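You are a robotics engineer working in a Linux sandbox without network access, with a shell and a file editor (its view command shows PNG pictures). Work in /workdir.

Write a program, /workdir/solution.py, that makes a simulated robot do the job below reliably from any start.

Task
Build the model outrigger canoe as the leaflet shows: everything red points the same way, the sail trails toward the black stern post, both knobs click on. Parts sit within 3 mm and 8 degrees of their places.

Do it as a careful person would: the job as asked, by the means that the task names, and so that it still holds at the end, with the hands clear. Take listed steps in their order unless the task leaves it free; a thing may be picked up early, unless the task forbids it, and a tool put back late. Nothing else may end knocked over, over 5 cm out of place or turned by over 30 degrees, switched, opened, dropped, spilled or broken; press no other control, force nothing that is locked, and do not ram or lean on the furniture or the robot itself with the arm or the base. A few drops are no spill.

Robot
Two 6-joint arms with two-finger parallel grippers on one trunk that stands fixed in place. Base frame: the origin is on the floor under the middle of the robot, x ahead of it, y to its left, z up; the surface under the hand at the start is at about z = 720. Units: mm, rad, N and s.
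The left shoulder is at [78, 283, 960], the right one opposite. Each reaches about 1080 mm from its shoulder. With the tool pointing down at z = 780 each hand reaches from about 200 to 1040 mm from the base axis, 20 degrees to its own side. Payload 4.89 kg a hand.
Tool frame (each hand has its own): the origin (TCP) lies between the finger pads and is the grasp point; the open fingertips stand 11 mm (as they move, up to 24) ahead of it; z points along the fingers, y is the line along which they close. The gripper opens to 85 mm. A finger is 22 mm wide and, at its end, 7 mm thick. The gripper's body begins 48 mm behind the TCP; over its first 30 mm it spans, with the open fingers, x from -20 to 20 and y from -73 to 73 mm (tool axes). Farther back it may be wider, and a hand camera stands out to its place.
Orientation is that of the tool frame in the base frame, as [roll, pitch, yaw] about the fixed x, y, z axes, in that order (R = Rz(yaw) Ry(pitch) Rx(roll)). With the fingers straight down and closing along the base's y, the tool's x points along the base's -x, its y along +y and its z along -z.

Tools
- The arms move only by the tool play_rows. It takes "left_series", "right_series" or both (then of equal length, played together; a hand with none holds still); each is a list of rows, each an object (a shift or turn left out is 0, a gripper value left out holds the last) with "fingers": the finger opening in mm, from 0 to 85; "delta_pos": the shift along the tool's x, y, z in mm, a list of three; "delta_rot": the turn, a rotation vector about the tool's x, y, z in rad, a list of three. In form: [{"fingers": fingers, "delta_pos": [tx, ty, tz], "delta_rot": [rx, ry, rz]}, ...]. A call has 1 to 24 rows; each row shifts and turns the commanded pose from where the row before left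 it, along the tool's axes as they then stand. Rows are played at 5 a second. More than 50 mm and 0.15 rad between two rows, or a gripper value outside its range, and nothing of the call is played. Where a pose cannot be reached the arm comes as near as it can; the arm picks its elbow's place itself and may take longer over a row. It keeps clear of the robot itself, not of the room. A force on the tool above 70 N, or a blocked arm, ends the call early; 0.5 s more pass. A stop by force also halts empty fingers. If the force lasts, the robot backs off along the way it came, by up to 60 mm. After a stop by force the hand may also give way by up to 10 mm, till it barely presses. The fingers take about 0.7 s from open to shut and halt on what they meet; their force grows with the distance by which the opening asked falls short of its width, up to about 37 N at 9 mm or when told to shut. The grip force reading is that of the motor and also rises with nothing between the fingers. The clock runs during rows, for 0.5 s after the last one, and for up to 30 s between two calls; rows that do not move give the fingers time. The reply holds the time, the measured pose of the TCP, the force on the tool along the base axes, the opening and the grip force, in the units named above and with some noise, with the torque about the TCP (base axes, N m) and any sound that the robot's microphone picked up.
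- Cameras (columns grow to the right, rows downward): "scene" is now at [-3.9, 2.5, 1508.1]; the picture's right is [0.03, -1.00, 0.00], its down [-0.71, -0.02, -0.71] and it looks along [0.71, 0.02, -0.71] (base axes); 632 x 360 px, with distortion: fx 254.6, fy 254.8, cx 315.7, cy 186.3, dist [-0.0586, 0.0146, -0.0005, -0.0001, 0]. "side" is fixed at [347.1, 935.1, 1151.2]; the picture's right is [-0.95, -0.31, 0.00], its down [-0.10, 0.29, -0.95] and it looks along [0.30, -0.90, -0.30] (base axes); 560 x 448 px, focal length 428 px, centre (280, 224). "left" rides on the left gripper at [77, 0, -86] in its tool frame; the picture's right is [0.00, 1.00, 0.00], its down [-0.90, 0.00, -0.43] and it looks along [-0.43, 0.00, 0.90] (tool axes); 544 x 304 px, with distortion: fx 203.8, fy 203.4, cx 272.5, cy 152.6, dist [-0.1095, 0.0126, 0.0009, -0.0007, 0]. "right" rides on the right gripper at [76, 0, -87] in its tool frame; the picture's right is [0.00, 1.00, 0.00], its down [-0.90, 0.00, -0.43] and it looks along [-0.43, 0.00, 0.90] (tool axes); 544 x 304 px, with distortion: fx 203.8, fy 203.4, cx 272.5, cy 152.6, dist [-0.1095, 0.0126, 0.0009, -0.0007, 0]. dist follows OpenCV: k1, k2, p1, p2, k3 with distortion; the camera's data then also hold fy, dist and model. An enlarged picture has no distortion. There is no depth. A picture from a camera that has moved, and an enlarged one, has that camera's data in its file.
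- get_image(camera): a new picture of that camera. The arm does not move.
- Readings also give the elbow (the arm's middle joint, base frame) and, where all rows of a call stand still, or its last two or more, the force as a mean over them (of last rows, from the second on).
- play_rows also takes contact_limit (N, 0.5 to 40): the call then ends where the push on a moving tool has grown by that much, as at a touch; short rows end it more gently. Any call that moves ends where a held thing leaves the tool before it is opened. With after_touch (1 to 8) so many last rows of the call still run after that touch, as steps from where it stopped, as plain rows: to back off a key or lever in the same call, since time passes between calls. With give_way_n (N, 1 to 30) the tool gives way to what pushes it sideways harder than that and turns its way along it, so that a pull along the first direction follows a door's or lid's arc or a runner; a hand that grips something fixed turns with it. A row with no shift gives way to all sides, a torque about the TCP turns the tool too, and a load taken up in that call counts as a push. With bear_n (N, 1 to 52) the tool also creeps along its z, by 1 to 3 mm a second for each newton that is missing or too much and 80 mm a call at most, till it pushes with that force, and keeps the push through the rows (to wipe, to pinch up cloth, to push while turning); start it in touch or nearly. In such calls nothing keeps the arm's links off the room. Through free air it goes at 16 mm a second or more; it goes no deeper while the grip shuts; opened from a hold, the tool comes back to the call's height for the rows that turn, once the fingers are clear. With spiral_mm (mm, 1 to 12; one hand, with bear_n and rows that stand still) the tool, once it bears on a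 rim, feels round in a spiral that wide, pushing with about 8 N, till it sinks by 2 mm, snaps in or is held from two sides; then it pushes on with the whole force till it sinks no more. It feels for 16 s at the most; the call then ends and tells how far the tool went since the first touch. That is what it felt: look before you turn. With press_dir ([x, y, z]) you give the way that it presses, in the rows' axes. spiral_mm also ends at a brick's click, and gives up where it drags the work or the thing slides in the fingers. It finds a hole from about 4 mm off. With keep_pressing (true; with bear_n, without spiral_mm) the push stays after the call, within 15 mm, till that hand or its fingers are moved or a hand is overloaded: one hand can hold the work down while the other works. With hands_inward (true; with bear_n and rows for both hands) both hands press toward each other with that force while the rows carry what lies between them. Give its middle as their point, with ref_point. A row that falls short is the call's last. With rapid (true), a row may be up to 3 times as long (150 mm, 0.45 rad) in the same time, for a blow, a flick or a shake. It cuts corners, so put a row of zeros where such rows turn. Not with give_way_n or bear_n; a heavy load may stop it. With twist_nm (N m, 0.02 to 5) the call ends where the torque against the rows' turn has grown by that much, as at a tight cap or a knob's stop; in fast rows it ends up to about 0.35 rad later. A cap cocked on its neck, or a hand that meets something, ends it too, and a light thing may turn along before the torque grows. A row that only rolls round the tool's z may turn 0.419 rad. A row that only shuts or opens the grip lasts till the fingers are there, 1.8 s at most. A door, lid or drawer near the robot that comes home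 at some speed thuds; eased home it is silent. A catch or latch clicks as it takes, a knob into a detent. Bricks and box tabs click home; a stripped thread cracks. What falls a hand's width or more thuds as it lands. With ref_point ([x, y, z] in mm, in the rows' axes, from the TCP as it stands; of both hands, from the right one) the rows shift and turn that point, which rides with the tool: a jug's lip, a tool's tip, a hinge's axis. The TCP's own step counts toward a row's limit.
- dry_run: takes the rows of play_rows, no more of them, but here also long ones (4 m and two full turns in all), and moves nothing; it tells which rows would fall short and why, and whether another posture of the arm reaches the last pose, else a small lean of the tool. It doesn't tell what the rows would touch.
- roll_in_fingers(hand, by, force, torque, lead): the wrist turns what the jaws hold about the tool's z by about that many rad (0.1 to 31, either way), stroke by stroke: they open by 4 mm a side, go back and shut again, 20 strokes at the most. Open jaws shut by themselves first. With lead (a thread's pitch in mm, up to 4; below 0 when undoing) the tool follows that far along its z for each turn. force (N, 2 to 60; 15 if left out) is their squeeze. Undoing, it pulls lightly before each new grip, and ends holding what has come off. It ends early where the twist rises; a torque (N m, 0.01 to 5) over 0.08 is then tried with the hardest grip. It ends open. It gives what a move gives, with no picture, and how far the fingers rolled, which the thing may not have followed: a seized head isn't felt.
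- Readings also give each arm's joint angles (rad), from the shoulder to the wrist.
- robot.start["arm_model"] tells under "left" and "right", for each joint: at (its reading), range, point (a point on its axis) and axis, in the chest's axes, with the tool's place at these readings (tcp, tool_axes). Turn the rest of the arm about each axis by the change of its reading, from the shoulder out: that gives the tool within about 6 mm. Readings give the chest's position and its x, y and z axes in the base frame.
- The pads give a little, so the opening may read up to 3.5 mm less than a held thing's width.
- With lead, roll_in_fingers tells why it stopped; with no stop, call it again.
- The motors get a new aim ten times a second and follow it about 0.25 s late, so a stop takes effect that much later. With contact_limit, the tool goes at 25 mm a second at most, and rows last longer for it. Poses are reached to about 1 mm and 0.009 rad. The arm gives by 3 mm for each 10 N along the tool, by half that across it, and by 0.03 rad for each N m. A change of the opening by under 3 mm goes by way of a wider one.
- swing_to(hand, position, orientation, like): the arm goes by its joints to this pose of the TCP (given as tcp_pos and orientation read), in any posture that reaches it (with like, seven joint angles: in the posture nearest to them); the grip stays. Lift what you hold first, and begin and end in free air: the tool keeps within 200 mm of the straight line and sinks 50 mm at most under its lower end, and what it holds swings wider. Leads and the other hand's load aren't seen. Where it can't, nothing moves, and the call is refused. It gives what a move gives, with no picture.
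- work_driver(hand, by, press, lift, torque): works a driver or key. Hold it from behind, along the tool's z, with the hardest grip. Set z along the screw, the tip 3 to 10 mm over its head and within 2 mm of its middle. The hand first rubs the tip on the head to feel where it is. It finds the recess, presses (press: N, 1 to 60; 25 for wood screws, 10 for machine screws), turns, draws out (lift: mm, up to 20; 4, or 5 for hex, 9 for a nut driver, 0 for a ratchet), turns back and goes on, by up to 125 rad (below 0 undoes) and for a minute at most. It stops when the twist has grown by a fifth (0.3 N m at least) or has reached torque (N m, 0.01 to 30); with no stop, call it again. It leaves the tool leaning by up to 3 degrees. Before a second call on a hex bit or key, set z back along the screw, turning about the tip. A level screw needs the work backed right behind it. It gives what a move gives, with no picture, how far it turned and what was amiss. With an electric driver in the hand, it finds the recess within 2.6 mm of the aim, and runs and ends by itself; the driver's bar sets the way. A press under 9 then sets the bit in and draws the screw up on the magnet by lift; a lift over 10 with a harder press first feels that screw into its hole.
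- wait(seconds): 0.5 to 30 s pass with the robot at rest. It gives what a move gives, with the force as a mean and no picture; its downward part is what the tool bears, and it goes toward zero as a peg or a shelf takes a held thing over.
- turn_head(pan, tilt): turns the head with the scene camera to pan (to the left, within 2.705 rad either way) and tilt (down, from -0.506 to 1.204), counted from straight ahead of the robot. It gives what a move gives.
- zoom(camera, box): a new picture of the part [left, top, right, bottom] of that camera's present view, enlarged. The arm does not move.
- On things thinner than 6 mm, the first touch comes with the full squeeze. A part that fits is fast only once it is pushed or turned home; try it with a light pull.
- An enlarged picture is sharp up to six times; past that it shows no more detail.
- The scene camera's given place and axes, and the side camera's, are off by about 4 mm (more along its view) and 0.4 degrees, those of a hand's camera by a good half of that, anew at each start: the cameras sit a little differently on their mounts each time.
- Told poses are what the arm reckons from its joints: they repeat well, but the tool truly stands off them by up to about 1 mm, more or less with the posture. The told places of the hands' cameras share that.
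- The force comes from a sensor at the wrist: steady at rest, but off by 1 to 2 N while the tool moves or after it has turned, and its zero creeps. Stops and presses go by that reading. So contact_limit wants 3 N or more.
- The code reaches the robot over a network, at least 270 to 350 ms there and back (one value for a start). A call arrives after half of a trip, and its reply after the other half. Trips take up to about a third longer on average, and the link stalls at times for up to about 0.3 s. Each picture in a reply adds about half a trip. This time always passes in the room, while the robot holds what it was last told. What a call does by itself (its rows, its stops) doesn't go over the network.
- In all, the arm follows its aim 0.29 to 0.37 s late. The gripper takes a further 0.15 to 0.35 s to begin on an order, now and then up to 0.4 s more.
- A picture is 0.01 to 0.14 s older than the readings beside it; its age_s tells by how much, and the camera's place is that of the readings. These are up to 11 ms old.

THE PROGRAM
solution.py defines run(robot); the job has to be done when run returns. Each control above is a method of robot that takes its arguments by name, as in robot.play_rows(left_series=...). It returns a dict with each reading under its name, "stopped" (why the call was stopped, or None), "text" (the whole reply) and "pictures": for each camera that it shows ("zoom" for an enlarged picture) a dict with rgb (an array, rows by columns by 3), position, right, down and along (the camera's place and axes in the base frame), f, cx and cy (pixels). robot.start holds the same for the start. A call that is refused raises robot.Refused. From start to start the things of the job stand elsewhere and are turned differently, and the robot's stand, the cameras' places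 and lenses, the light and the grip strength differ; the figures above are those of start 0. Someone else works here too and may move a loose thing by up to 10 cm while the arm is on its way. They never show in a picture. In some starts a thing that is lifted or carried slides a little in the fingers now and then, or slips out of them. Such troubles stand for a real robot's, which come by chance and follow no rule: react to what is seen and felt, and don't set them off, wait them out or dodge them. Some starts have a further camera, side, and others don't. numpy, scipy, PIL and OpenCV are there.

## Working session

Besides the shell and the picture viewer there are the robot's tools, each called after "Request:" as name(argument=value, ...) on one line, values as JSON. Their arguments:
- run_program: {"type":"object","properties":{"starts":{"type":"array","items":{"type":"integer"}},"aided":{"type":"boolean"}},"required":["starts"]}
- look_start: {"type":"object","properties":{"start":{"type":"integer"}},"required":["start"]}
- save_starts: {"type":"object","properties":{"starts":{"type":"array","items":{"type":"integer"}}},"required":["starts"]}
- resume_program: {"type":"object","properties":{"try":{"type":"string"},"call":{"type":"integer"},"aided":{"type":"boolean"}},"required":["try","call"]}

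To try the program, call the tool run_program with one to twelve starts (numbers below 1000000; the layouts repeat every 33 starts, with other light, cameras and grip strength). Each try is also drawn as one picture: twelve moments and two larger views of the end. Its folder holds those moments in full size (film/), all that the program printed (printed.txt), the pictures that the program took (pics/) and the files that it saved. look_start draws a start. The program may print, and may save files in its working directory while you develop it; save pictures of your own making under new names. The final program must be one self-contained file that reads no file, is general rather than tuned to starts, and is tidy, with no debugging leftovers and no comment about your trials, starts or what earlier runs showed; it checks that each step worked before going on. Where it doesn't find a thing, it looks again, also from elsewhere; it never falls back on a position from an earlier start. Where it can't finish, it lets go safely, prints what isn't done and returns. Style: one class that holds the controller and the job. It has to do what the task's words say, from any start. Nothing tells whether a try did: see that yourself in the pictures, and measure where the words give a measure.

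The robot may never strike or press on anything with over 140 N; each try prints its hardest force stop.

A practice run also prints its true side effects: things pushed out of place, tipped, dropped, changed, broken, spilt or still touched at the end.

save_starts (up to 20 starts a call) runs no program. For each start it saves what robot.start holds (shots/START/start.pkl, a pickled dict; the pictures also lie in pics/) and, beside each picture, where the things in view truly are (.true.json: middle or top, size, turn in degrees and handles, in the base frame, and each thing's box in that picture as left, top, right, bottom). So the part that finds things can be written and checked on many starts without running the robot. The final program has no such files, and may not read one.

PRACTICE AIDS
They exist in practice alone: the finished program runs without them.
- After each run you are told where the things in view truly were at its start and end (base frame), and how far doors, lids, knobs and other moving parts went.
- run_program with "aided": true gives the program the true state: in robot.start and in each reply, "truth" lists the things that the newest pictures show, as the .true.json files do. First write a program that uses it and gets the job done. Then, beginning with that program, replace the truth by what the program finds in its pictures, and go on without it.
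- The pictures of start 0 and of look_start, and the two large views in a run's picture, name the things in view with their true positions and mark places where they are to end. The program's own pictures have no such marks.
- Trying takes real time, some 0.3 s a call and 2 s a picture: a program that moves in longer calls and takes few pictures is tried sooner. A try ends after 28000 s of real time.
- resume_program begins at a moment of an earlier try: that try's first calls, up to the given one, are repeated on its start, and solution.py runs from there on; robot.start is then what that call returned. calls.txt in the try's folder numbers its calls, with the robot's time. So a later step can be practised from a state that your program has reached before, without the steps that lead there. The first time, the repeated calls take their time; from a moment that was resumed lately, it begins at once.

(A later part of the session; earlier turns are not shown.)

```bash
cd /workdir && cat src/00_head.py
```

```text
"""Builds the model outrigger canoe with two arms, in the order of the leaflet.

Colour proposes where the parts lie; fitting the edges of their shapes to the pictures confirms
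and measures them. A planner picks grips that reach and keep clear of everything seen, and sets
a part down or hands it over where one grip will not do. Each part is measured in the fingers,
lined up over its pegs or hole, lowered by feel and looked at afterwards.

Units are mm, rad and N. A pose is a 4 x 4 matrix, in the base frame unless said otherwise.
"""

from functools import lru_cache
from itertools import combinations_with_replacement, product
from types import SimpleNamespace

import cv2
import numpy as np
from numpy.linalg import inv, norm
from scipy import ndimage
from scipy.sparse.csgraph import dijkstra
from scipy.spatial import ConvexHull
from scipy.spatial.distance import cdist
from scipy.spatial.transform import Rotation

X, Y, Z = np.eye(3)
SIDE = {"left": 1, "right": -1}
OTHER = {"left": "right", "right": "left"}


# ---------------------------------------------------------------- geometry

def unit(vector):
    return vector / np.maximum(norm(vector, axis=-1, keepdims=True), 1e-9)


def frame(shift=(0, 0, 0), turn=(0, 0, 0)):
    pose = np.eye(4)
    pose[:3, :3] = cv2.Rodrigues(np.array(turn, float))[0]
    pose[:3, 3] = shift
    return pose


def axes_frame(origin, y, z):
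    """The pose with this z axis whose y axis comes nearest to y."""
    pose = frame(origin)
    x = unit(np.cross(y, z))
    pose[:3, :3] = np.c_[x, np.cross(unit(z), x), unit(z)]
    return pose


def apply(pose, points):
    return np.asarray(points, float) @ pose[:3, :3].T + pose[:3, 3]


def turn_of(pose):
    return Rotation.from_matrix(pose[:3, :3]).as_rotvec()


def spins(count):
    return [frame(turn=Z * 2 * np.pi * k / count) for k in range(count)]


def ring(centre, radius):
    return np.array([centre + radius * spin[:3, 0] for spin in spins(12)])


def solid(colour, points):
    """A convex piece of a shape, with its face planes and its edges."""
    points = np.array(points, float)
    hull = ConvexHull(points)
    planes, face = np.unique(hull.equations.round(5), axis=0, return_inverse=True)
    face = face.ravel()
    links = np.array([(corners[k - 1], corners[k - 2], face[i], face[near[k]])
                      for i, (corners, near) in enumerate(zip(hull.simplices, hull.neighbors))
                      for k in range(3) if face[i] < face[near[k]]])
    bend = (planes[links[:, 2], :3] * planes[links[:, 3], :3]).sum(1)
    return SimpleNamespace(colour=colour, points=points[hull.vertices], planes=planes,
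                           edges=points[links[:, :2]], faces=links[:, 2:], sharp=bend < 0.55,
                           low=points.min(0), high=points.max(0))


def box(colour, xs, ys, zs):
    return solid(colour, list(product(xs, ys, zs)))


def rounded_box(colour, middle, halves, radius):
    corner = np.array(halves) - radius + radius * unit(np.array(list(product((0.0, 1.0), repeat=3))))
    return solid(colour, np.concatenate([middle + corner * signs for signs in product((1, -1), repeat=3)]))


def plate(colour, outline, ys):
    return solid(colour, [(x, y, z) for x, z in outline for y in ys])


def lathe(colour, profile, x=0, y=0):
    angles = np.arange(20) * np.pi / 10
    return solid(colour, [(x + r * np.cos(a), y + r * np.sin(a), z)
                          for r, z in profile for a in angles])


def peg(x, y, z, radius, height):
    shoulder = z + height - np.sign(height) * 0.6 * radius
    return lathe(PALE, [(radius, z), (radius, shoulder), (0.68 * radius, z + height)], x, y)


def hole(x, y, zs, radius):
    return lathe(BLACK, [(radius, zs[0] - 0.03), (radius, zs[1] + 0.03)], x, y)


def recess(xs, ys, z):
    return box(BLACK, xs, ys, (z - 3, z + 0.03))


def boat(colour, deck, stations):
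    """A hull, the same fore and aft, from (x, half beam, keel height) at its stations."""
    return solid(colour, [(fore * x, side * beam * share, keel + (deck - keel) * level)
                          for x, beam, keel in stations for fore in (1, -1) for side in (1, -1)
                          for share, level in ((1, 1), (0.97, 0.5), (0.7, 0))])


def spar(start, end, radius):
    across = np.cross(unit(np.array([end[0] - start[0], 0.0, end[1] - start[1]])), Y)
    return solid(BROWN, [np.array([x, 0, z]) + radius * (across * np.cos(a) + Y * np.sin(a))
                         for x, z in (start, end) for a in np.arange(12) * np.pi / 6])


def tenon(colour):
    return solid(colour, [*product((-8, 8), (-3, 3), (0, -10.6)),
                          *product((-6.9, 6.9), (-1.9, 1.9), [-12])])


def corners_of(shape):
    return np.concatenate([piece.points for piece in shape])


def middle_of(shape):
    corners = corners_of(shape)
    return (corners.min(0) + corners.max(0)) / 2


def fingertip(width):
    """How far the fingertips stand ahead of the TCP at this opening."""
    return np.sqrt(57.5 ** 2 - (width / 2 - 5.6) ** 2) - 33.0


@lru_cache(maxsize=None)
def finger_shape(width):
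    """The two pads, followed by a generous outline of the links that carry them."""
    tip, half = fingertip(width), width / 2
    arc = [(side * (6 + 5 * np.cos(a)), tip - 5 + 5 * np.sin(a))
           for a in np.linspace(0, np.pi / 2, 6) for side in (1, -1)]
    outline = arc + [(11, tip - 37), (-11, tip - 37)]
    shape = [plate(PAD, outline, (side * (half + 0.1), side * (half + 6.7))) for side in (1, -1)]
    for side in (1, -1):
        links = [(half, tip - 36), (half + 33, tip - 42), (72, -80), (4, -80), (half, tip - 50)]
        shape += [box(UNSEEN, (-8, 8), (side * (half + 6), side * (half + 16)), (tip - 40, tip - 14)),
                  solid(UNSEEN, [(x, side * y, z) for y, z in links for x in (-21, 21)])]
    return shape + [box(UNSEEN, (-21, 21), (-40, 40), (-80, -47)),
                    box(UNSEEN, (-42, 42), (-42, 42), (-300, -80))]


# ---------------------------------------------------------------- the kit

TABLE, PALE, RED, BROWN, DARK, BLACK, PAD, PAPER, UNSEEN = range(9)
# Lightness, yellowness and redness of each of these, counted from the table's.
TINT = np.array([(0, 0, 0), (0.2, 0.38, 0.13), (-0.7, 0.6, 1.4), (-1.2, 0.5, 0.55), (-1.3, -0.12, 0.1),
                 (-2.4, -0.1, 0), (-1.6, -0.15, 0), (0.1, -0.1, 0), (0, 0, 0)])
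# How far a pale, red, brown or dark pixel (rows) speaks for a surface of these colours (columns).
LOOKS_LIKE = np.array([(1, 0, 0.2, 0), (0.2, 1, 0.7, 0), (0.3, 0.7, 1, 0), (0, 0, 0, 1)])

# The canoe's frame: x toward the bow, y away from the float, z up from the table.
DECK, CHOCK, FLOAT_Y, BOOM_X, SLOT_X, MAST_X, SEAT_X = 68, 24, -115, 70, 150, 26, -26
MAST_FOOT, MAST_LENGTH, SAIL_FOOT = 44, 105, 117
HULL = [
    boat(BROWN, DECK, [(0, 26, 21), (60, 25.1, 21), (120, 19.9, 23), (164, 11.1, 33), (190, 3.5, 50)]),
    box(DARK, (-125, 125), (-145, 45), (0, 12)),
    solid(RED, [(x, y, z) for x, y in ((125.5, -16), (125.5, 16), (137.5, 0)) for z in (DECK - 1, DECK + 0.1)]),
    recess((-59, 11), (-19, 19), DECK), recess((41, 59), (-19, 19), DECK),
    hole(MAST_X, 0, (DECK - 3, DECK), 5.25),
    *[piece for end in (1, -1) for piece in (
        recess((end * 83, end * 121), (-12, 12), DECK),
        recess((end * SLOT_X - 8.3, end * SLOT_X + 8.3), (-3.3, 3.3), DECK),
        box(DARK, (end * BOOM_X - 8, end * BOOM_X + 8), (FLOAT_Y - 11, FLOAT_Y + 11), (9, CHOCK)),
        peg(end * BOOM_X, 0, DECK, 3, 21), peg(end * BOOM_X, FLOAT_Y, CHOCK, 3, 8),
        peg(SEAT_X, end * 22.5, DECK, 2, 11))]]
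BLOCK = [box(DARK, (-65, 65), (-135, 135), (0, 22)), recess((-38.5, -21.5), (-8.6, -1.4), 22),
         hole(-35, -110, (19, 22), 3.7), hole(35, -110, (19, 22), 3.7),
         hole(0, -60, (19, 22), 5.6), peg(40, 110, 22, 4.6, 30)]
IN_BLOCK = [("mast", frame((0, -60, 5))), ("stern post", frame((30, 50, 22))),
            ("sail", frame((40, 110, 22), Y * -0.035)), ("prow board", frame((-30, -5, 22))),
            ("strut", frame((-35, -110, 33))), ("strut", frame((35, -110, 33)))]
LEAN = frame(turn=X * -0.474)
LEAFLET = [plate(PAPER, [(-210, 0), (210, 0), (210, 2), (-210, 2)], (3, 193)),
           *[solid(colour, apply(LEAN, list(product(*spans)))) for colour, *spans in (
               (PAPER, (-210, 210), (0, 3), (0, 297)), (BLACK, (92, 164), (-0.1, 2), (14, 76)),
               *[(DARK, (-201, 201), (-0.1, 2), (z - 0.5, z + 0.5)) for z in (9, 94, 179, 264)],
               *[(DARK, (x - 0.5, x + 0.5), (-0.1, 2), (94, 264)) for x in (-201, -100, 0, 100, 201)])]]
RACK = [box(BLACK, (-55, 55), (-110, 110), (0, 24))]
FIXTURES = {"hull": HULL, "block": BLOCK, "leaflet": LEAFLET, "rack": RACK}
CLEAR_FIT = {"hull": 0.4, "block": 0.5, "leaflet": 0.35, "rack": 0.6}
BESIDE = {"block": ((-410, -210), (-240, 120)), "leaflet": ((-120, 90), (130, 180)),
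          "rack": ((440, -130), (610, 40))}
# Places where a fallen part may lean against something.
NOOKS = [*[("hull", (x, y, 25)) for x, y in product((-130, 130), (20, -120))],
         *[("block", (0, y, 25)) for y in (-80, 80)], *[("leaflet", (x, -20, 25)) for x in (-110, 110)]]
WORK_AREA = np.array([(-478, -430), (560, 352)])
# Room that is left to the railing behind the table and to the kit that the rack belongs to.
KEEP_OUT = {"hull": [box(UNSEEN, (-900, 1400), (385, 600), (0, 450))],
            "rack": [box(UNSEEN, (-50, 170), (-105, 105), (0, 75)),
                     box(UNSEEN, (85, 180), (-140, 140), (0, 30)),
                     box(UNSEEN, (175, 800), (-140, 440), (0, 210)),
                     box(UNSEEN, (80, 800), (150, 440), (0, 270))]}

SAIL_CURVE = [(-8, 24), (-44, 34), (-74, 70), (-86, 122), (-81, 178), (-65, 228)]
SHAPES = {
    "float": [boat(PALE, 22, [(0, 12.6, 0), (40, 12.2, 0), (80, 10, 0), (110, 6.2, 3), (135, 2, 11)]),
              solid(RED, [(x, y, z) for x, y in ((85, -8.8), (85, 8.8), (130, 0)) for z in (21, 22.1)]),
              hole(-90, 0, (0, 22), 3.25), hole(50, 0, (0, 22), 3.25)],
    "strut": [lathe(BROWN, [(7.15, -11), (7.15, 11)]),
              peg(0, 0, 10, 3, 13), peg(0, 0, -10, 3, -13)],
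    "boom": [box(PALE, (-7, 7), (-77.5, 77.5), (-5, 5)),
             *[piece for end in (1, -1) for piece in (
                 box(BROWN, (-7.1, 7.1), (end * 35.8, end * 44.8), (-5.1, 5.1)),
                 hole(0, end * 57.5, (-5, 5), 3.4))]],
    "knob": [lathe(BROWN, [(9.5, 0), (9.5, 14.5), (8, 15.8), (2, 17)]), hole(0, 0, (0, 3), 3.3)],
    "seat": [box(PALE, (-15, 15), (-31, 31), (-4.5, 4.5)),
             hole(0, -22.5, (-4.5, 4.5), 2.6), hole(0, 22.5, (-4.5, 4.5), 2.6)],
    "stern post": [plate(BLACK, [(-30, 0), (12.5, 0), (14, 10), (-12, 30), (-36, 30)], (-5.3, 5.3)),
                   plate(BLACK, [(-36, 30), (-12, 30), (-26, 75), (-40, 75)], (-4.8, 4.8)),
                   rounded_box(BLACK, (-33, 0, 80), (11, 7, 6), 3), tenon(PALE)],
    "prow board": [plate(RED, [(-14, 0), (36, 0), (62, 14), (62, 18), (-14, 13)], (-6, 6)),
                   lathe(RED, [(5.2, 12), (5.7, 16), (4.8, 22)]),
                   lathe(RED, [(4.8, 22), (6.3, 27), (6.3, 31), (5, 33)]), tenon(PALE)],
    "mast": [lathe(PALE, [(3.8, 0), (5.1, 2.3), (5.1, 102.7), (3.8, 105)])],
    "sail": [lathe(BROWN, [(9, 0), (9, 33), (6.5, 38.5)]), spar((0, 38), (0, 210), 3.3),
             *[spar(a, b, 2.2) for a, b in zip(SAIL_CURVE, SAIL_CURVE[1:])],
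             plate(PALE, [(0, 41), *SAIL_CURVE[1:5], (0, 200)], (-0.5, 0.5))],
}


def kind_of(name, count, same, rests, floor, depth, holds):
    """A kind of part.

    same: the turns that leave it as it is; rests: the turns in which it can lie on a table;
    floor: the height on it that fingers must stay above when it is in place; depth: how far it
    slides home; holds: (closing axis, width, middle, half sizes, demerit) of faces to grip.
    """
    shape, resting = SHAPES[name], []
    for turn in rests:
        pose = frame(turn=turn) @ frame(-middle_of(shape))
        resting.append(frame(-Z * apply(pose, corners_of(shape))[:, 2].min()) @ pose)
    return SimpleNamespace(name=name, count=count, shape=shape, same=np.array(same), rests=resting,
                           usual=1 if name in ("float", "boom", "seat", "knob") else 2,
                           floor=floor, depth=depth, holds=holds)


def sighting(kind, pose, belief=0.7, plain=False):
    """A part that is thought to lie at a pose; unless that is plain, it is examined before it is gripped."""
    return SimpleNamespace(kind=kind, pose=pose, belief=belief, plain=plain)


def centre_of(part):
    return apply(part.pose, middle_of(part.kind.shape))


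LEVEL, QUARTER, HALF = np.zeros(3), np.pi / 2, np.pi
EITHER_END = [spin @ frame(turn=turn) for turn in (LEVEL, X * HALF) for spin in spins(24)]
SQUARE_TURNS = np.array([frame(turn=turn) @ spin for spin in spins(4) for turn in (
    LEVEL, X * HALF, X * QUARTER, X * -QUARTER, Y * QUARTER, Y * -QUARTER)])
KINDS = {kind.name: kind for kind in (
    kind_of("float", 1, spins(1), [LEVEL, X * 1.5, X * -1.5, X * HALF], 0, 8,
            [(Y, width, (x, 0, 16), (11, 6), demerit) for x, width, demerit in (
                (-10, 25, 0), (-50, 24, 0.7), (40, 24, 0.7), (-85, 20, 2.5), (85, 20, 2.5),
                (-112, 14, 4.5), (112, 14, 4.5))]
            + [(Z, 22, (-10, 0, 11), (11, 8), 0.5)]),
    kind_of("strut", 2, EITHER_END, [LEVEL, Y * QUARTER], -11, 12,
            [(Y, 15, (0, 0, 0), (2, 10), 0), (Z, 46, (0, 0, 0), (2, 2), 2)]),
    kind_of("boom", 2, spins(2), [LEVEL, Y * QUARTER], -5, 21,
            [(X, 14, (0, y, 0), (11, 5), abs(y) / 40) for y in (0, -24, 24, -60, 60)]
            + [(Z, 10, (0, 0, 0), (7, 11), 0.5)]),
    kind_of("knob", 2, spins(24), [LEVEL, Y * QUARTER, X * HALF], 0, 11,
            [(Y, 19, (0, 0, 7), (2, 6.5), 0), (Z, 17, (0, 0, 8.5), (5, 5), 2)]),
    kind_of("seat", 1, spins(2), [LEVEL, Y * QUARTER], -4.5, 11,
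            [(X, 30, (0, y, 0), (11, 4.5), abs(y) / 20) for y in (0, -19, 19)]
            + [(Y, 62, (0, 0, 0), (11, 4.5), 0.3), (Z, 9, (0, 0, 0), (15, 11), 1)]),
    kind_of("stern post", 1, spins(1), [X * QUARTER, X * -QUARTER, Y * -1.39, Y * 2.03], 0, 12,
            [(Y, 14, (-33, 0, 80), (10, 5), 0.2), (Y, 12, (-10, 0, 12), (14, 10), 0),
             (X, 22, (-33, 0, 80), (6, 5), 1)]),
    kind_of("prow board", 1, spins(1), [X * QUARTER, X * -QUARTER, Y * 0.39, (3.12, 0, -0.4)], 0, 12,
            [(Y, 12, (20, 0, 8), (11, 7), 0.3), (Y, 12.5, (-3, 0, 7), (10, 6), 0),
             (Z, 17, (28, 0, 8), (10, 6), 1.2), (X, 76, (24, 0, 12), (6, 6), 4),
             (X, 12.5, (0, 0, 29), (2, 3), 6)]),
    kind_of("mast", 1, [frame(Z * 52.5) @ turn @ frame(Z * -52.5) for turn in EITHER_END],
            [Y * QUARTER], 40, DECK - MAST_FOOT,
            [(Y, 10, (0, 0, 90), (2, 12), 0), (Y, 10, (0, 0, 55), (2, 12), 0.5)]),
    kind_of("sail", 1, spins(1), [X * 1.6, X * -1.6], 0, MAST_FOOT + MAST_LENGTH - SAIL_FOOT,
            [(unit(Y + X * aslant), 18, (0, 0, 18), (4, 14), abs(aslant) / 5)
             for aslant in np.tan(np.radians((0, -30, 30, -60, 60)))]
            + [(unit(Y + X * aslant), 6.6, (0, 0, z), (2, 10), 2.5 + z / 100 + abs(aslant))
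               for z, aslant in ((70, 0), (135, 0), (199, 0), (199, -0.45), (199, 0.45))]
            + [(X, 18, (0, 0, 6), (7, 10), 1)]))}

STEPS = [("float", (20, FLOAT_Y, CHOCK)),
         *[("strut", (x, FLOAT_Y, DECK - 11)) for x in (BOOM_X, -BOOM_X)],
         *[("boom", (x, FLOAT_Y / 2, DECK + 5)) for x in (-BOOM_X, BOOM_X)],
         *[("knob", (x, 0, DECK + 10)) for x in (-BOOM_X, BOOM_X)],
         ("seat", (SEAT_X, 0, DECK + 4.5)),
         ("prow board", (SLOT_X, 0, DECK)), ("stern post", (-SLOT_X, 0, DECK)),
         ("mast", (MAST_X, 0, MAST_FOOT)), ("sail", (MAST_X, 0, SAIL_FOOT))]
# For each step, the earlier steps whose parts carry its own.
CARRIERS = {1: [0], 2: [0], 3: [0, 2], 4: [0, 1], 5: [0, 2, 3], 6: [0, 1, 4], 11: [10]}
SNAP = 5.3      # how far a knob stands proud until it clicks on
# Once let go, the sail leans aft as far as the play of its socket and of the mast allows.
SAG = frame((-2.6, 0, 0), Y * -0.087)


def step_of(name):
    return [kind for kind, _ in STEPS].index(name)


# ---------------------------------------------------------------- the arms

UPPER_ARM, FOREARM, WRIST_ASIDE, WRIST_AHEAD, TOOL_LENGTH = 425, 392, 134, 100, 242
JOINT_LOW = np.array([-1.5, -0.35, 0.2, 0.6, 0.3, -2.98])
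JOINT_HIGH = np.array([1.3, 1.85, 2.7, 4.6, 2.84, 2.98])
JOINT_COST = np.array([2.2, 2.2, 1.5, 1, 1, 0.8])
ROOMY = 14      # a gap that counts as wide
BACK_OFF = 40   # how far a hand stands back from a grip, along its fingers
LIFT = 45       # how far a part is lifted before it is carried
HOVER = 30      # how far above its pegs or hole it arrives
SURE = 0.5      # the belief above which a sighting counts as sure
SQUEEZE = 14    # how much narrower than a part the fingers are told to shut
TRIES = 6       # how often a step is begun before it is given up
DETOUR = 7      # how awkward it is to change grips, or to turn a part by gripping it


def arm_root(hand):
    return np.array([60.0, 420 * SIDE[hand], 960])


def arm_frames(hand, joints):
    """The tool poses for rows of joint angles, and balls (centres, radii) around the links."""
    side = SIDE[hand]
    pan, lift, elbow, pitch, lean, roll = np.atleast_2d(joints).T[:, :, None]
    out = X * np.cos(pan) - Y * side * np.sin(pan)
    across = np.cross(Z, out)
    root = arm_root(hand) + 0 * out
    bend = root + UPPER_ARM * (out * np.sin(lift) + Z * np.cos(lift))
    cuff = bend + FOREARM * (out * np.sin(lift + elbow) + Z * np.cos(lift + elbow))
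    ahead = out * np.cos(lift + elbow - pitch) - Z * np.sin(lift + elbow - pitch)
    aside = -side * across * WRIST_ASIDE
    wrist = cuff + aside + WRIST_AHEAD * ahead
    z = np.cross(across, ahead) * np.sin(lean) - side * across * np.cos(lean)
    x = side * np.cross(z, ahead) * np.sin(roll) - ahead * np.cos(roll)
    tools = np.tile(np.eye(4), (len(z), 1, 1))
    tools[:, :3] = np.stack([x, np.cross(z, x), z, wrist + TOOL_LENGTH * z], 2)
    links = [(root + aside, bend + aside, 6, 80), (bend + aside, bend, 3, 80), (bend, cuff, 10, 60),
             (cuff - 0.15 * aside, cuff + aside, 5, 56), (cuff + aside - 20 * ahead, wrist, 4, 55),
             (wrist - 20 * z, wrist + 85 * z, 4, 53)]
    centres = np.concatenate([np.linspace(a, b, count, axis=1) for a, b, count, _ in links], 1)
    return tools, centres, np.concatenate([[radius] * count for _, _, count, radius in links])


def joints_for(hand, tools):
    """The elbow-up joint angles for tool poses, and whether they lie within the joints' range."""
    side, tools = SIDE[hand], np.reshape(tools, (-1, 4, 4))
    x, z = tools[:, :3, 0], tools[:, :3, 2]
    wrist = tools[:, :3, 3] - TOOL_LENGTH * z - arm_root(hand)
    heading = np.arctan2(wrist[:, 1], wrist[:, 0]) + side * np.arcsin(
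        WRIST_ASIDE / np.maximum(norm(wrist[:, :2], axis=1), WRIST_ASIDE))
    out = np.c_[np.cos(heading), np.sin(heading), 0 * heading]
    across = np.cross(Z, out)
    ahead = unit(np.cross(z, across))
    cuff = wrist - WRIST_AHEAD * ahead
    far, high = (cuff * out).sum(1), cuff[:, 2]
    elbow = np.arccos(np.clip((far ** 2 + high ** 2 - UPPER_ARM ** 2 - FOREARM ** 2)
                              / (2 * UPPER_ARM * FOREARM), -1, 1))
    lift = np.arctan2(far, high) - np.arctan2(FOREARM * np.sin(elbow), UPPER_ARM + FOREARM * np.cos(elbow))
    joints = np.c_[-side * heading, lift, elbow,
                   lift + elbow + np.arctan2(ahead[:, 2], (ahead * out).sum(1)),
                   np.arccos(np.clip(-side * (z * across).sum(1), -1, 1)),
                   np.arctan2(side * (x * np.cross(z, ahead)).sum(1), -(x * ahead).sum(1))]
    return joints, ((joints > JOINT_LOW) & (joints < JOINT_HIGH)).all(1)


@lru_cache(maxsize=None)
def hand_balls(width):
    """Balls (x, y, z, radius) around the gripper and its camera, with a margin, in the tool frame."""
    tip, half = fingertip(width), width / 2
    finger = [(x, half + y, tip - 0.5, 1.5) for x in (-10.5, 10.5) for y in (0.5, 6.3)]
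    finger += [(x, half + 3.4, tip - back, 4.6) for x in (-7.6, 0, 7.6) for back in (3.6, 10, 17, 24, 32)]
    finger += [(0, half + 8, tip - back, 9) for back in (23, 33)]
    finger += [(x, half + y, tip - back, 12) for x in (-6, 6) for y, back in ((11, 45), (24, 51))]
    finger += [(x, (half + 21) / 2, (tip - 122) / 2, 13) for x in (-12, 12)]
    finger += [(0, half / 2 + 41, tip - 68, 16), (0, 58, -64 - half / 2, 17)]
    body = [(0, y, -68, 25) for y in (-18, 0, 18)]
    body += [(0, 0, -105, 47), (0, 0, -135, 49), (-45, 0, -100, 28), (55, 0, -112, 15), (82, 0, -98, 27)]
    return np.r_[finger, np.array(finger) * (1, -1, 1, 1), body]


@lru_cache(maxsize=None)
def part_balls(name):
    """Balls (x, y, z, radius) that cover a part."""
    balls = []
    for piece in SHAPES[name]:
        counts = np.ceil((piece.high - piece.low) / 15).astype(int)
        cell = (piece.high - piece.low) / counts
        centres = piece.low + (np.array(list(np.ndindex(*counts))) + 0.5) * cell
        outside = (centres @ piece.planes[:, :3].T + piece.planes[:, 3]).max(1)
        balls += [(*centre, norm(cell) / 2) for centre in centres[outside < norm(cell) / 2]]
    return np.array(balls)


@lru_cache(maxsize=None)
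def marks_of(name):
    """Points just under a part's surface, counted from its middle, and their colours."""
    random, shape = np.random.default_rng(0), SHAPES[name]
    points, colours = [], []
    for piece in shape:
        if piece.colour != BLACK or shape[0].colour == BLACK:
            inner = random.dirichlet(np.full(len(piece.points), 1.5 / len(piece.points)), 200) @ piece.points
            points += list(inner - np.clip(inner - piece.points.mean(0), -0.8, 0.8))
            colours += [piece.colour] * len(inner)
    points, chosen = np.array(points), [len(points) - 1]
    while len(chosen) < 48:
        chosen.append(cdist(points, points[chosen]).min(1).argmax())
    return points[chosen] - middle_of(shape), np.array(colours)[chosen]


def carried(tools, balls):
    """Where tool-frame balls are at each of these tool poses."""
    return balls[:, :3] @ tools[:, :3, :3].transpose(0, 2, 1) + tools[:, None, :3, 3]


def gap_to_bodies(centres, radii, bodies, gaps):
    """Narrows each gap to the distance between its set of balls and the (shape, pose) bodies."""
    gaps, count = np.minimum(gaps, ROOMY), centres.shape[1]
    live = np.flatnonzero(gaps > -ROOMY)
    points, radii, owner = centres[live].reshape(-1, 3), np.tile(radii, len(live)), np.repeat(live, count)
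    for shape, pose in bodies:
        corners, near = apply(pose, corners_of(shape)), np.arange(len(points))
        for axis in (2, 1, 0):
            low, high = corners[:, axis].min(), corners[:, axis].max()
            near = near[abs(points[near, axis] - (low + high) / 2) < (high - low) / 2 + radii[near] + ROOMY]
        if not len(near):
            continue
        local = apply(inv(pose), points[near])
        for piece in shape:
            rough = norm(local - np.clip(local, piece.low, piece.high), axis=1)
            close = np.flatnonzero(rough - radii[near] < gaps[owner[near]])
            exact = (local[close] @ piece.planes[:, :3].T + piece.planes[:, 3]).max(1)
            np.minimum.at(gaps, owner[near[close]], np.maximum(rough[close], exact) - radii[near[close]])
    return gaps


def gap_to_balls(centres, radii, others, other_radii):
    gaps = (cdist(centres.reshape(-1, 3), others) - other_radii).min(1)
    return (gaps.reshape(centres.shape[:2]) - radii).min(1)


def headings(kind, pose, count):
    """Turns about the vertical in which to try a part; one will do for an upright round one."""
    return np.arange(1 if len(kind.same) > 2 and abs(pose[2, 2]) > 0.9 else count) * 2 * np.pi / count


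def clears(name, grips, widths):
    """Whether the open hand can move in to each of these grips without touching the part."""
    free = np.ones(len(grips), bool)
    for width, back in product(set(widths), (0, 12, 25)):
        rows, balls = widths == width, hand_balls(opening_for(width))
        free[rows] &= gap_to_bodies(carried(grips[rows] @ frame(-Z * back), balls), balls[:, 3],
                                    [(SHAPES[name], np.eye(4))], np.ones(rows.sum())) > 0
    return free


def opening_for(width):
    return min(float(width) + 10, 85.0)


@lru_cache(maxsize=None)
def grips_of(name):
    """Ways to grip a part: tool poses in its frame, widths, demerits, and which are square-on.

    For each direction of approach, the pads are placed to cover the most of the faces while
    they keep above one or two of the surfaces that the part may lie or be mounted on.
    """
    kind, grips = KINDS[name], {}
    floors = np.array([rest[2] for rest in kind.rests] + [(0, 0, 1, -kind.floor)])
    shifts = np.array(list(product(np.arange(-12, 12.1, 1.5), np.arange(-6, 14.1, 0.5))))
    for number, (axis, width, middle, (half_a, half_b), demerit) in enumerate(kind.holds):
        a, b = (X, Y) if axis[2] else (np.cross(Z, axis), Z)
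        face = np.array([u * half_a * a + v * half_b * b for u, v in product(np.linspace(-1, 1, 9), repeat=2)])
        options = []
        for degrees in range(0, 360, 10):
            ahead = a * np.sin(np.radians(degrees)) - b * np.cos(np.radians(degrees))
            aside = np.cross(axis, ahead)
            behind = shifts[:, 1:] - face @ ahead
            inside = np.clip(np.minimum(11 - abs(face @ aside - shifts[:, :1]), behind) / 2 + 0.5, 0, 1)
            cover = (inside * np.clip((22 - behind) / 4, -1, 1)).mean(1) - shifts ** 2 @ (0.003, 0.0002)
            tips = middle + shifts[:, :1] * aside + shifts[:, 1:] * ahead
            sweep = 11 * abs(floors[:, :3] @ aside) + (opening_for(width) / 2 + 7) * abs(floors[:, :3] @ axis)
            above = (tips @ floors[:, :3].T + floors[:, 3] - sweep > 1.7) & (floors[:, :3] @ ahead < -0.1)
            above = np.c_[above, np.full(len(tips), degrees % 90 == 0)]
            for i, j in combinations_with_replacement(range(above.shape[1]), 2):
                allowed = cover * (above[:, i] & above[:, j])
                options.append((allowed.max(), degrees, allowed.argmax(), tips[allowed.argmax()], ahead))
        for (cover, degrees, index, tip, ahead), flip in product(options, (1, -1)):
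            if cover > 0.14:
                pose = axes_frame(tip - fingertip(width) * ahead, flip * axis, ahead)
                grips[number, degrees, index, flip] = (
                    pose, width, demerit + 4 * (1 - cover) ** 2, degrees % 30 == 0)
    poses, widths, demerits, plain = map(np.array, zip(*grips.values()))
    free = clears(name, poses, widths)
    return SimpleNamespace(poses=poses[free], widths=widths[free], demerits=demerits[free], plain=plain[free])
```

```bash
cd /workdir && cat src/10_robot.py src/20_vision.py
```

```text
class CanoeBuilder:
    """Controls the robot and does the job. A step that goes wrong raises RuntimeError."""

    def __init__(self, robot):
        self.robot, self.state = robot, robot.start
        self.random = np.random.default_rng(0)
        self.lenses = dict(robot.start["pictures"])
        self.aim = {hand: self.tool(hand) for hand in SIDE}
        self.mount = {hand: inv(self.tool(hand)) @ self.told_pose(self.lenses[hand]) for hand in SIDE}
        self.trim = np.eye(4)   # how the head's camera stands off its told place
        self.table = 720.0
        self.heard = ""
        self.fixtures = {}      # name: pose
        self.loose = []         # sightings of the parts that lie about
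        self.trail = []         # where a part was taken hold of or lost during the present try
        self.upset = {}         # name of a kind that had a mishap: where a part may have fallen
        self.built = {}         # number of the step: part
        self.held = None        # hand, kind, grip (the tool's pose in the part's frame), width

    # ------------------------------------------------------------ moving

    def tool(self, hand):
        turn = Rotation.from_euler("xyz", self.state[hand + "_orientation"])
        return frame(self.state[hand + "_tcp_pos"], turn.as_rotvec())

    def joints(self, hand):
        return np.delete(self.state[hand + "_joint angles"], 2)

    def opening(self, hand):
        return float(self.state[hand + "_grip_width"])

    def play(self, hand, rows, **options):
        """Plays rows; False if the robot stopped them."""
        for first in range(0, len(rows), 24):
            self.state = self.robot.play_rows(**{hand + "_series": rows[first:first + 24]}, **options)
            self.heard += str(self.state.get("heard", ""))
            if self.state["stopped"]:
                self.aim[hand] = self.tool(hand)
                return False
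        return True

    def follow(self, hand, poses, **options):
        rows = []
        for pose in poses:
            step = inv(self.aim[hand]) @ pose
            rows.append({"delta_pos": step[:3, 3].tolist(), "delta_rot": turn_of(step).tolist()})
            self.aim[hand] = pose
        return self.play(hand, rows, **options)

    def line(self, start, goal, stride):
        step = inv(start) @ goal
        count = int(max(norm(step[:3, 3]) / stride, norm(turn_of(step)) / 0.14)) + 1
        return [start @ frame(step[:3, 3] * share, turn_of(step) * share)
                for share in np.arange(1, count + 1) / count]

    def move(self, hand, poses):
        """Moves through free air, comes to rest, and corrects the aim by where the hand then stands.

        The arm rounds its poses, so only a part of a small miss is put down to the aim.
        """
        if not self.follow(hand, poses + poses[-1:]):
            raise RuntimeError(f"the {hand} hand was {self.state['stopped']}")
        goal, tool = poses[-1], self.tool(hand)
        shift, turn = (tool - goal)[:3, 3], turn_of(tool @ inv(goal))
        self.aim[hand] = frame(turn=turn - 0.75 * np.clip(turn, -0.006, 0.006)) @ goal
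        self.aim[hand][:3, 3] = tool[:3, 3] - 0.7 * np.clip(shift, -0.6, 0.6)
        if norm(shift) > 6 or norm(turn) > 0.05:
            raise RuntimeError(f"the {hand} hand fell short")

    def glide(self, hand, goal, stride=15):
        self.move(hand, self.line(self.aim[hand], goal, stride))

    def feel(self, hand, goal, stride, limit):
        """Moves straight until something pushes back; tells whether it did."""
        way = unit(goal[:3, 3] - self.aim[hand][:3, 3])
        if self.follow(hand, self.line(self.aim[hand], goal, stride), contact_limit=limit):
            return False
        if "row's line" in self.state["stopped"]:
            self.aim[hand] = frame(way * (way @ (self.tool(hand) - goal)[:3, 3])) @ goal
        return True

    def set_fingers(self, hand, width):
        self.play(hand, [{"fingers": float(width)}, {}])

    def bodies(self, without=None):
        parts = [part for part in (*self.loose, *self.built.values()) if part is not without]
        return ([(FIXTURES[name], pose) for name, pose in self.fixtures.items() if name != without]
                + [(part.kind.shape, part.pose) for part in parts])

    def keep_out(self):
        return [(KEEP_OUT[name], pose) for name, pose in self.fixtures.items() if name in KEEP_OUT]

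    def arm_balls(self, hand, joints, balls):
        tools, centres, radii = arm_frames(hand, joints)
        return np.concatenate([centres, carried(tools, balls)], 1), np.r_[radii, balls[:, 3]]

    def load_balls(self, hand):
        """Balls around the gripper as it is now and around what it holds."""
        balls = hand_balls(round(self.opening(hand)))
        if self.held and self.held.hand == hand:
            load = part_balls(self.held.kind.name)
            return np.r_[balls, np.c_[apply(inv(self.held.grip), load[:, :3]), load[:, 3]]]
        return balls

    def room(self, hand, joints, balls, without=None):
        """The gap between the arm, in each of these postures, and the things on the table."""
        centres, radii = self.arm_balls(hand, joints, balls)
        over_table = (centres[..., 2] - radii).min(1) - self.table - 36
        return gap_to_bodies(centres, radii, self.bodies(without) + self.keep_out(), over_table)

    def find_path(self, hand, goal):
        """Postures that lead from the present one to the goal without touching anything."""
        start, balls = joints_for(hand, self.aim[hand])[0][0], self.load_balls(hand)
        other, other_radii = self.arm_balls(OTHER[hand], self.joints(OTHER[hand]), self.load_balls(OTHER[hand]))

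        def gaps(joints):
            apart = gap_to_balls(*self.arm_balls(hand, joints, balls), other[0], other_radii)
            return np.minimum(self.room(hand, joints, balls), apart - 10)

        ends = np.array([start, goal])
        end_gaps = gaps(ends)

        def free(joints):
            away = cdist(joints * JOINT_COST, ends * JOINT_COST)
            return gaps(joints) > np.minimum((end_gaps + 30 * away).min(1), ROOMY) - 1.5

        def between(a, b):
            return np.linspace(a, b, int(norm((b - a) * JOINT_COST) / 0.04) + 2)

        if free(between(start, goal)).all():
            return ends
        for scatter, count in ((0.25, 40), (0.5, 80), (0.9, 120)):
            share = np.clip(self.random.uniform(-0.6, 1.6, (count, 1)), 0, 1)
            nodes = start + share * (goal - start) + (
                self.random.normal(size=(count, 6)) * self.random.uniform(0, scatter, (count, 1)) / JOINT_COST)
            nodes[:, 1] -= self.random.uniform(0, 0.2 + scatter / 2, count)
            nodes = np.clip(nodes, JOINT_LOW, JOINT_HIGH)
            nodes = np.r_[ends, nodes[free(nodes)]]
            lengths, cleared = cdist(nodes * JOINT_COST, nodes * JOINT_COST) + 0.1, set()
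            for _ in range(150):
                previous = dijkstra(lengths, indices=1, return_predecessors=True)[1]
                path = [0]
                while previous[path[-1]] >= 0:
                    path.append(previous[path[-1]])
                if len(path) == 1:
                    break
                for a, b in zip(path, path[1:]):
                    if (a, b) not in cleared and not free(between(nodes[a], nodes[b])).all():
                        lengths[a, b] = lengths[b, a] = np.inf
                        break
                    cleared.add((a, b))
                else:
                    return nodes[path]
        raise RuntimeError(f"no free way for the {hand} arm")

    def travel(self, hand, goal):
        """Takes the hand to a pose by a free way and lets it come to rest."""
        joints, reachable = joints_for(hand, goal)
        if not reachable[0]:
            raise RuntimeError(f"the {hand} arm does not reach")
        path, poses = self.find_path(hand, joints[0]), [self.aim[hand]]
        for a, b in zip(path, path[1:]):
            fine = np.linspace(0, 1, 60)
            tools = arm_frames(hand, a + fine[:, None] * (b - a))[0]
            turns = Rotation.from_matrix(tools[:, :3, :3])
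            effort = np.r_[0, np.cumsum(np.maximum(norm(np.diff(tools[:, :3, 3], axis=0), axis=1) / 44,
                                                   (turns[:-1].inv() * turns[1:]).magnitude() / 0.135))]
            pace = np.r_[0.4, np.ones(int(effort[-1] + 0.2)), 0.4]
            shares = np.interp(np.cumsum(pace) / pace.sum() * effort[-1], effort, fine)
            for pose in arm_frames(hand, a + shares[:, None] * (b - a))[0]:
                poses += self.line(poses[-1], pose, 49)
        self.move(hand, poses[1:])

    def park(self, hand):
        """Takes the hand out to its side, clear of the work and of the head's view."""
        side = SIDE[hand]
        rest = axes_frame((500, 600 * side, self.table + 270), (-0.4 * side, 1, 0), -Z)
        if norm(self.aim[hand][:3, 3] - rest[:3, 3]) > 20:
            joints = joints_for(hand, rest)[0]
            joints[0, 5] = np.clip(self.joints(hand)[5], -2, 2)
            self.travel(hand, arm_frames(hand, joints)[0][0])

    # ------------------------------------------------------------ pictures

    @staticmethod
    def make_view(picture, pose, blinds):
        """A picture as lightness, yellowness and redness, with its camera and what hides it."""
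        level = cv2.GaussianBlur(picture["rgb"].astype(np.float32), (0, 0), 0.7) / 255
        red, green, blue = cv2.split(np.log((level + 0.06) / (1.2 - level)))
        tint = cv2.merge([(red + green + blue) / 3, (red + green) / 2 - blue, red - green])
        return SimpleNamespace(level=level, tint=tint, pose=pose, f=picture["f"], votes=None, known=None,
                               centre=np.array([picture["cx"], picture["cy"]]) - 0.5,
                               size=np.array(tint.shape[1::-1]), blinds=blinds)

    @staticmethod
    def project(view, points):
        local = (points - view.pose[:3, 3]) @ view.pose[:3, :3]
        return local[..., :2] / np.maximum(local[..., 2:], 1) * view.f + view.centre

    @staticmethod
    def rays(view, pixels):
        local = np.c_[(pixels - view.centre) / view.f, np.ones(len(pixels))]
        return unit(local @ view.pose[:3, :3].T)

    def in_picture(self, view, points):
        pixels = self.project(view, points)
        return ((pixels > 0) & (pixels < view.size - 1)).all(-1)

    def on_level(self, view, pixels, height):
        eye, rays = view.pose[:3, 3], self.rays(view, np.atleast_2d(pixels))
        return eye + rays * (height - eye[2]) / np.minimum(rays[:, 2:], -0.01)

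    def trace(self, view, pixels, bodies):
        """Distance, colour and normal of what these pixels should show of (shape, pose) bodies."""
        rays = self.rays(view, pixels)
        depth, colour = np.full(len(rays), 1e5), np.full(len(rays), TABLE)
        normal = np.tile(Z, (len(rays), 1))
        for shape, pose in bodies:
            eye, local = apply(inv(pose), view.pose[:3, 3]), rays @ pose[:3, :3]
            for piece in shape:
                drawn = self.project(view, apply(pose, piece.points))
                near = np.flatnonzero(((pixels > drawn.min(0)) & (pixels < drawn.max(0))).all(1))
                if not len(near):
                    continue
                slope = local[near] @ piece.planes[:, :3].T + 1e-12
                reach = -(piece.planes[:, :3] @ eye + piece.planes[:, 3] + 0.005) / slope
                entries = np.where(slope < 0, reach, 0)
                entry = entries.max(1)
                hit = (entry < np.where(slope > 0, reach, 1e9).min(1)) & (entry < depth[near])
                depth[near[hit]], colour[near[hit]] = entry[hit], piece.colour
                normal[near[hit]] = piece.planes[entries[hit].argmax(1), :3] @ pose[:3, :3].T
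        return depth, colour, normal

    def outline(self, view, shape, pose, others):
        """Points along the shape's edges that this view should show, with the colours beside."""
        eye = np.r_[apply(inv(pose), view.pose[:3, 3]), 1]
        edges = []
        for piece in shape:
            first, second = (piece.planes @ eye > 0)[piece.faces].T
            edges.append(piece.edges[(first != second) | (first & piece.sharp)])
        edges = apply(pose, np.concatenate(edges))
        along = np.diff(self.project(view, edges), axis=1)[:, 0]
        lengths = np.minimum(norm(along, axis=1), 1500) + 1e-6
        ends = np.cumsum(lengths)
        ticks = np.arange(0.5, ends[-1], np.clip(ends[-1] / 300, 1, 3))
        edge = np.searchsorted(ends, ticks)
        share = ((ends[edge] - ticks) / lengths[edge])[:, None]
        points = edges[edge, 0] * share + edges[edge, 1] * (1 - share)
        pixels = self.project(view, points)
        keep = np.flatnonzero(((pixels > 4) & (pixels < view.size - 5)).all(1))
        keep = keep[::len(keep) // 900 + 1]
        points, pixels, across = points[keep], pixels[keep], unit(along[edge[keep]][:, ::-1] * (1, -1))
        probes = np.concatenate([pixels, pixels - across, pixels + across])
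        depth, colour, normal = (np.split(found, 3) for found in self.trace(
            view, probes, [(shape, pose), *others, *view.blinds]))
        crease = ((normal[1] * normal[2]).sum(1) < 0.6) | (abs(depth[1] - depth[2]) > 8)
        keep = ((depth[0] > norm(points - view.pose[:3, 3], axis=1) - 0.4)
                & ((colour[1] != colour[2]) | crease) & (colour[1] != UNSEEN) & (colour[2] != UNSEEN))
        return points[keep], pixels[keep], across[keep], colour[1][keep], colour[2][keep]

    def edge_evidence(self, view, shape, pose, others, pivot, reach):
        """For each edge point: how it moves with the pose, and where across it edges are seen.

        The offsets run from -reach to reach pixels, in half pixels.
        """
        points, pixels, across, before, after = self.outline(view, shape, pose, others)
        if not len(points):
            return None
        offsets = np.arange(-2 * reach - 6, 2 * reach + 7) / 2
        line = pixels[:, None] + offsets[:, None] * across[:, None]
        sideways = 1.2 * across[:, None, ::-1] * (1, -1)

        def sample(image, shift):
            return cv2.remap(image, (line + shift).astype(np.float32), None, cv2.INTER_LINEAR,
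                             borderMode=cv2.BORDER_REPLICATE)

        strips = [sample(view.level, shift) for shift in (-sideways, 0, sideways)]
        level = sum(strips) / 3
        slope = norm(ndimage.gaussian_filter1d(level, 1.2, axis=1, order=1), axis=2) * 2
        skew = norm(strips[2] - strips[0], axis=2) / 2.4
        left, mid, right = slope[:, 5:-7], slope[:, 6:-6], slope[:, 7:-5]
        strength = np.tanh(slope / (0.012 + 0.03 * level.mean(2))) * slope ** 2 / (
            slope ** 2 + 2 * skew ** 2 + 1e-9)
        tint = sample(view.tint, 0)
        expected = (TINT[after] - TINT[before]) * (0.3, 1, 1)
        step = (tint[:, 10:-2] - tint[:, 2:-10]) * (0.3, 1, 1)
        agreement = np.einsum("nkc,nc->nk", step, expected) / (
            (expected ** 2).sum(1, keepdims=True) + 0.1)
        peaks = ((mid >= left) & (mid > right)) * strength[:, 6:-6] * np.clip(0.5 + 1.5 * agreement, 0, 1)
        places = offsets[6:-6] + np.clip((right - left) / (2 * mid - left - right + 1e-9), -1, 1) / 4
        arms = points - pivot[:3, 3]
        motions = [*pivot[:3, :3].T, *(np.cross(axis, arms) for axis in pivot[:3, :3].T)]
        lever = np.stack([((self.project(view, points + 1e-3 * motion) - pixels) * across).sum(1) * 1e3
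                          for motion in motions], 1)
        return lever, peaks, places, np.where(before == after, 0.5, 1.0)

    def best_shift(self, lever, peaks, spread):
        """The change of pose, within about twice the spread, that lays most points on edges."""
        rows = np.arange(0, len(peaks), len(peaks) // 350 + 1)
        lever, peaks = lever[rows] * spread, peaks[rows]
        middle, index = peaks.shape[1] // 2, np.arange(len(rows))
        width = 2 * np.sqrt((lever ** 2).sum(1).mean())
        leaders, scale = np.zeros((1, 6)), 1.2
        while scale == 1.2 or scale * width > 1.2:
            blur = max(scale * width / 7, 1.5)
            field = ndimage.gaussian_filter1d(
                ndimage.maximum_filter1d(peaks, 2 * int(blur) + 1, axis=1), blur / 1.5, axis=1)
            field[:, [0, -1]] = 0
            tries = leaders[self.random.integers(len(leaders), size=2500)]
            tries = np.r_[leaders, tries + scale * self.random.normal(size=tries.shape)]
            cells = np.clip(np.rint(2 * tries @ lever.T).astype(int) + middle, 0, 2 * middle)
            merit = field[index, cells].mean(1) - 0.004 * (tries ** 2).sum(1)
            leaders, scale = tries[np.argsort(-merit)[:12]], scale * 0.35
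        return leaders[0] * spread

    def fit(self, views, shape, pose, spread, others=(), pivot=None):
        """Moves the pose until the shape's edges lie on those in the views.

        spread holds the pose's uncertainty along and about the pivot's axes. The result gives
        the pose, the share of the edge points that were found and how many were looked for.
        """
        spread = np.array(spread, float)
        pivot = frame(apply(pose, middle_of(shape))) if pivot is None else pivot
        radius = norm(apply(pose, corners_of(shape)) - pivot[:3, 3], axis=1).mean()
        scale = max(view.f / norm(view.pose[:3, 3] - apply(pose, middle_of(shape))) for view in views)
        play = 2.5 * scale * np.hypot(spread[:3].max(), spread[3:].max() * radius)
        change, found = np.zeros(6), SimpleNamespace(pose=pose, support=0.0, count=0)
        for share in (1, 0.25, 0) if play > 16 else (1, 0):
            reach = int(np.clip(play * share, 4, 110))
            evidence = [self.edge_evidence(view, shape, found.pose, others, pivot @ frame(change[:3]), reach)
                        for view in views]
            if not any(evidence):
                return SimpleNamespace(pose=pose, support=0.0, count=0)
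            lever, peaks, places, worth = map(np.concatenate, zip(*filter(None, evidence)))
            step = self.best_shift(lever, peaks, spread * share) if share else np.zeros(6)
            index = np.arange(len(lever))
            for slack in (1.6, 1.2, 1.0, 1.0):
                nearness = peaks * np.exp(-0.5 * ((places - (lever @ step)[:, None]) / slack) ** 2)
                nearest = nearness.argmax(1)
                trust = nearness[index, nearest] * worth * min(1, 15 / len(lever)) / (0.07 + (0.22 * scale) ** 2)
                step = np.linalg.solve(lever.T * trust @ lever + np.diag(spread ** -2),
                                       lever.T * trust @ places[index, nearest] - change / spread ** 2)
            change += step
            found = SimpleNamespace(pose=pivot @ frame(change[:3], change[3:]) @ inv(pivot) @ pose,
                                    support=nearness.max(1).sum() / worth.sum(), count=len(lever))
        return found
```

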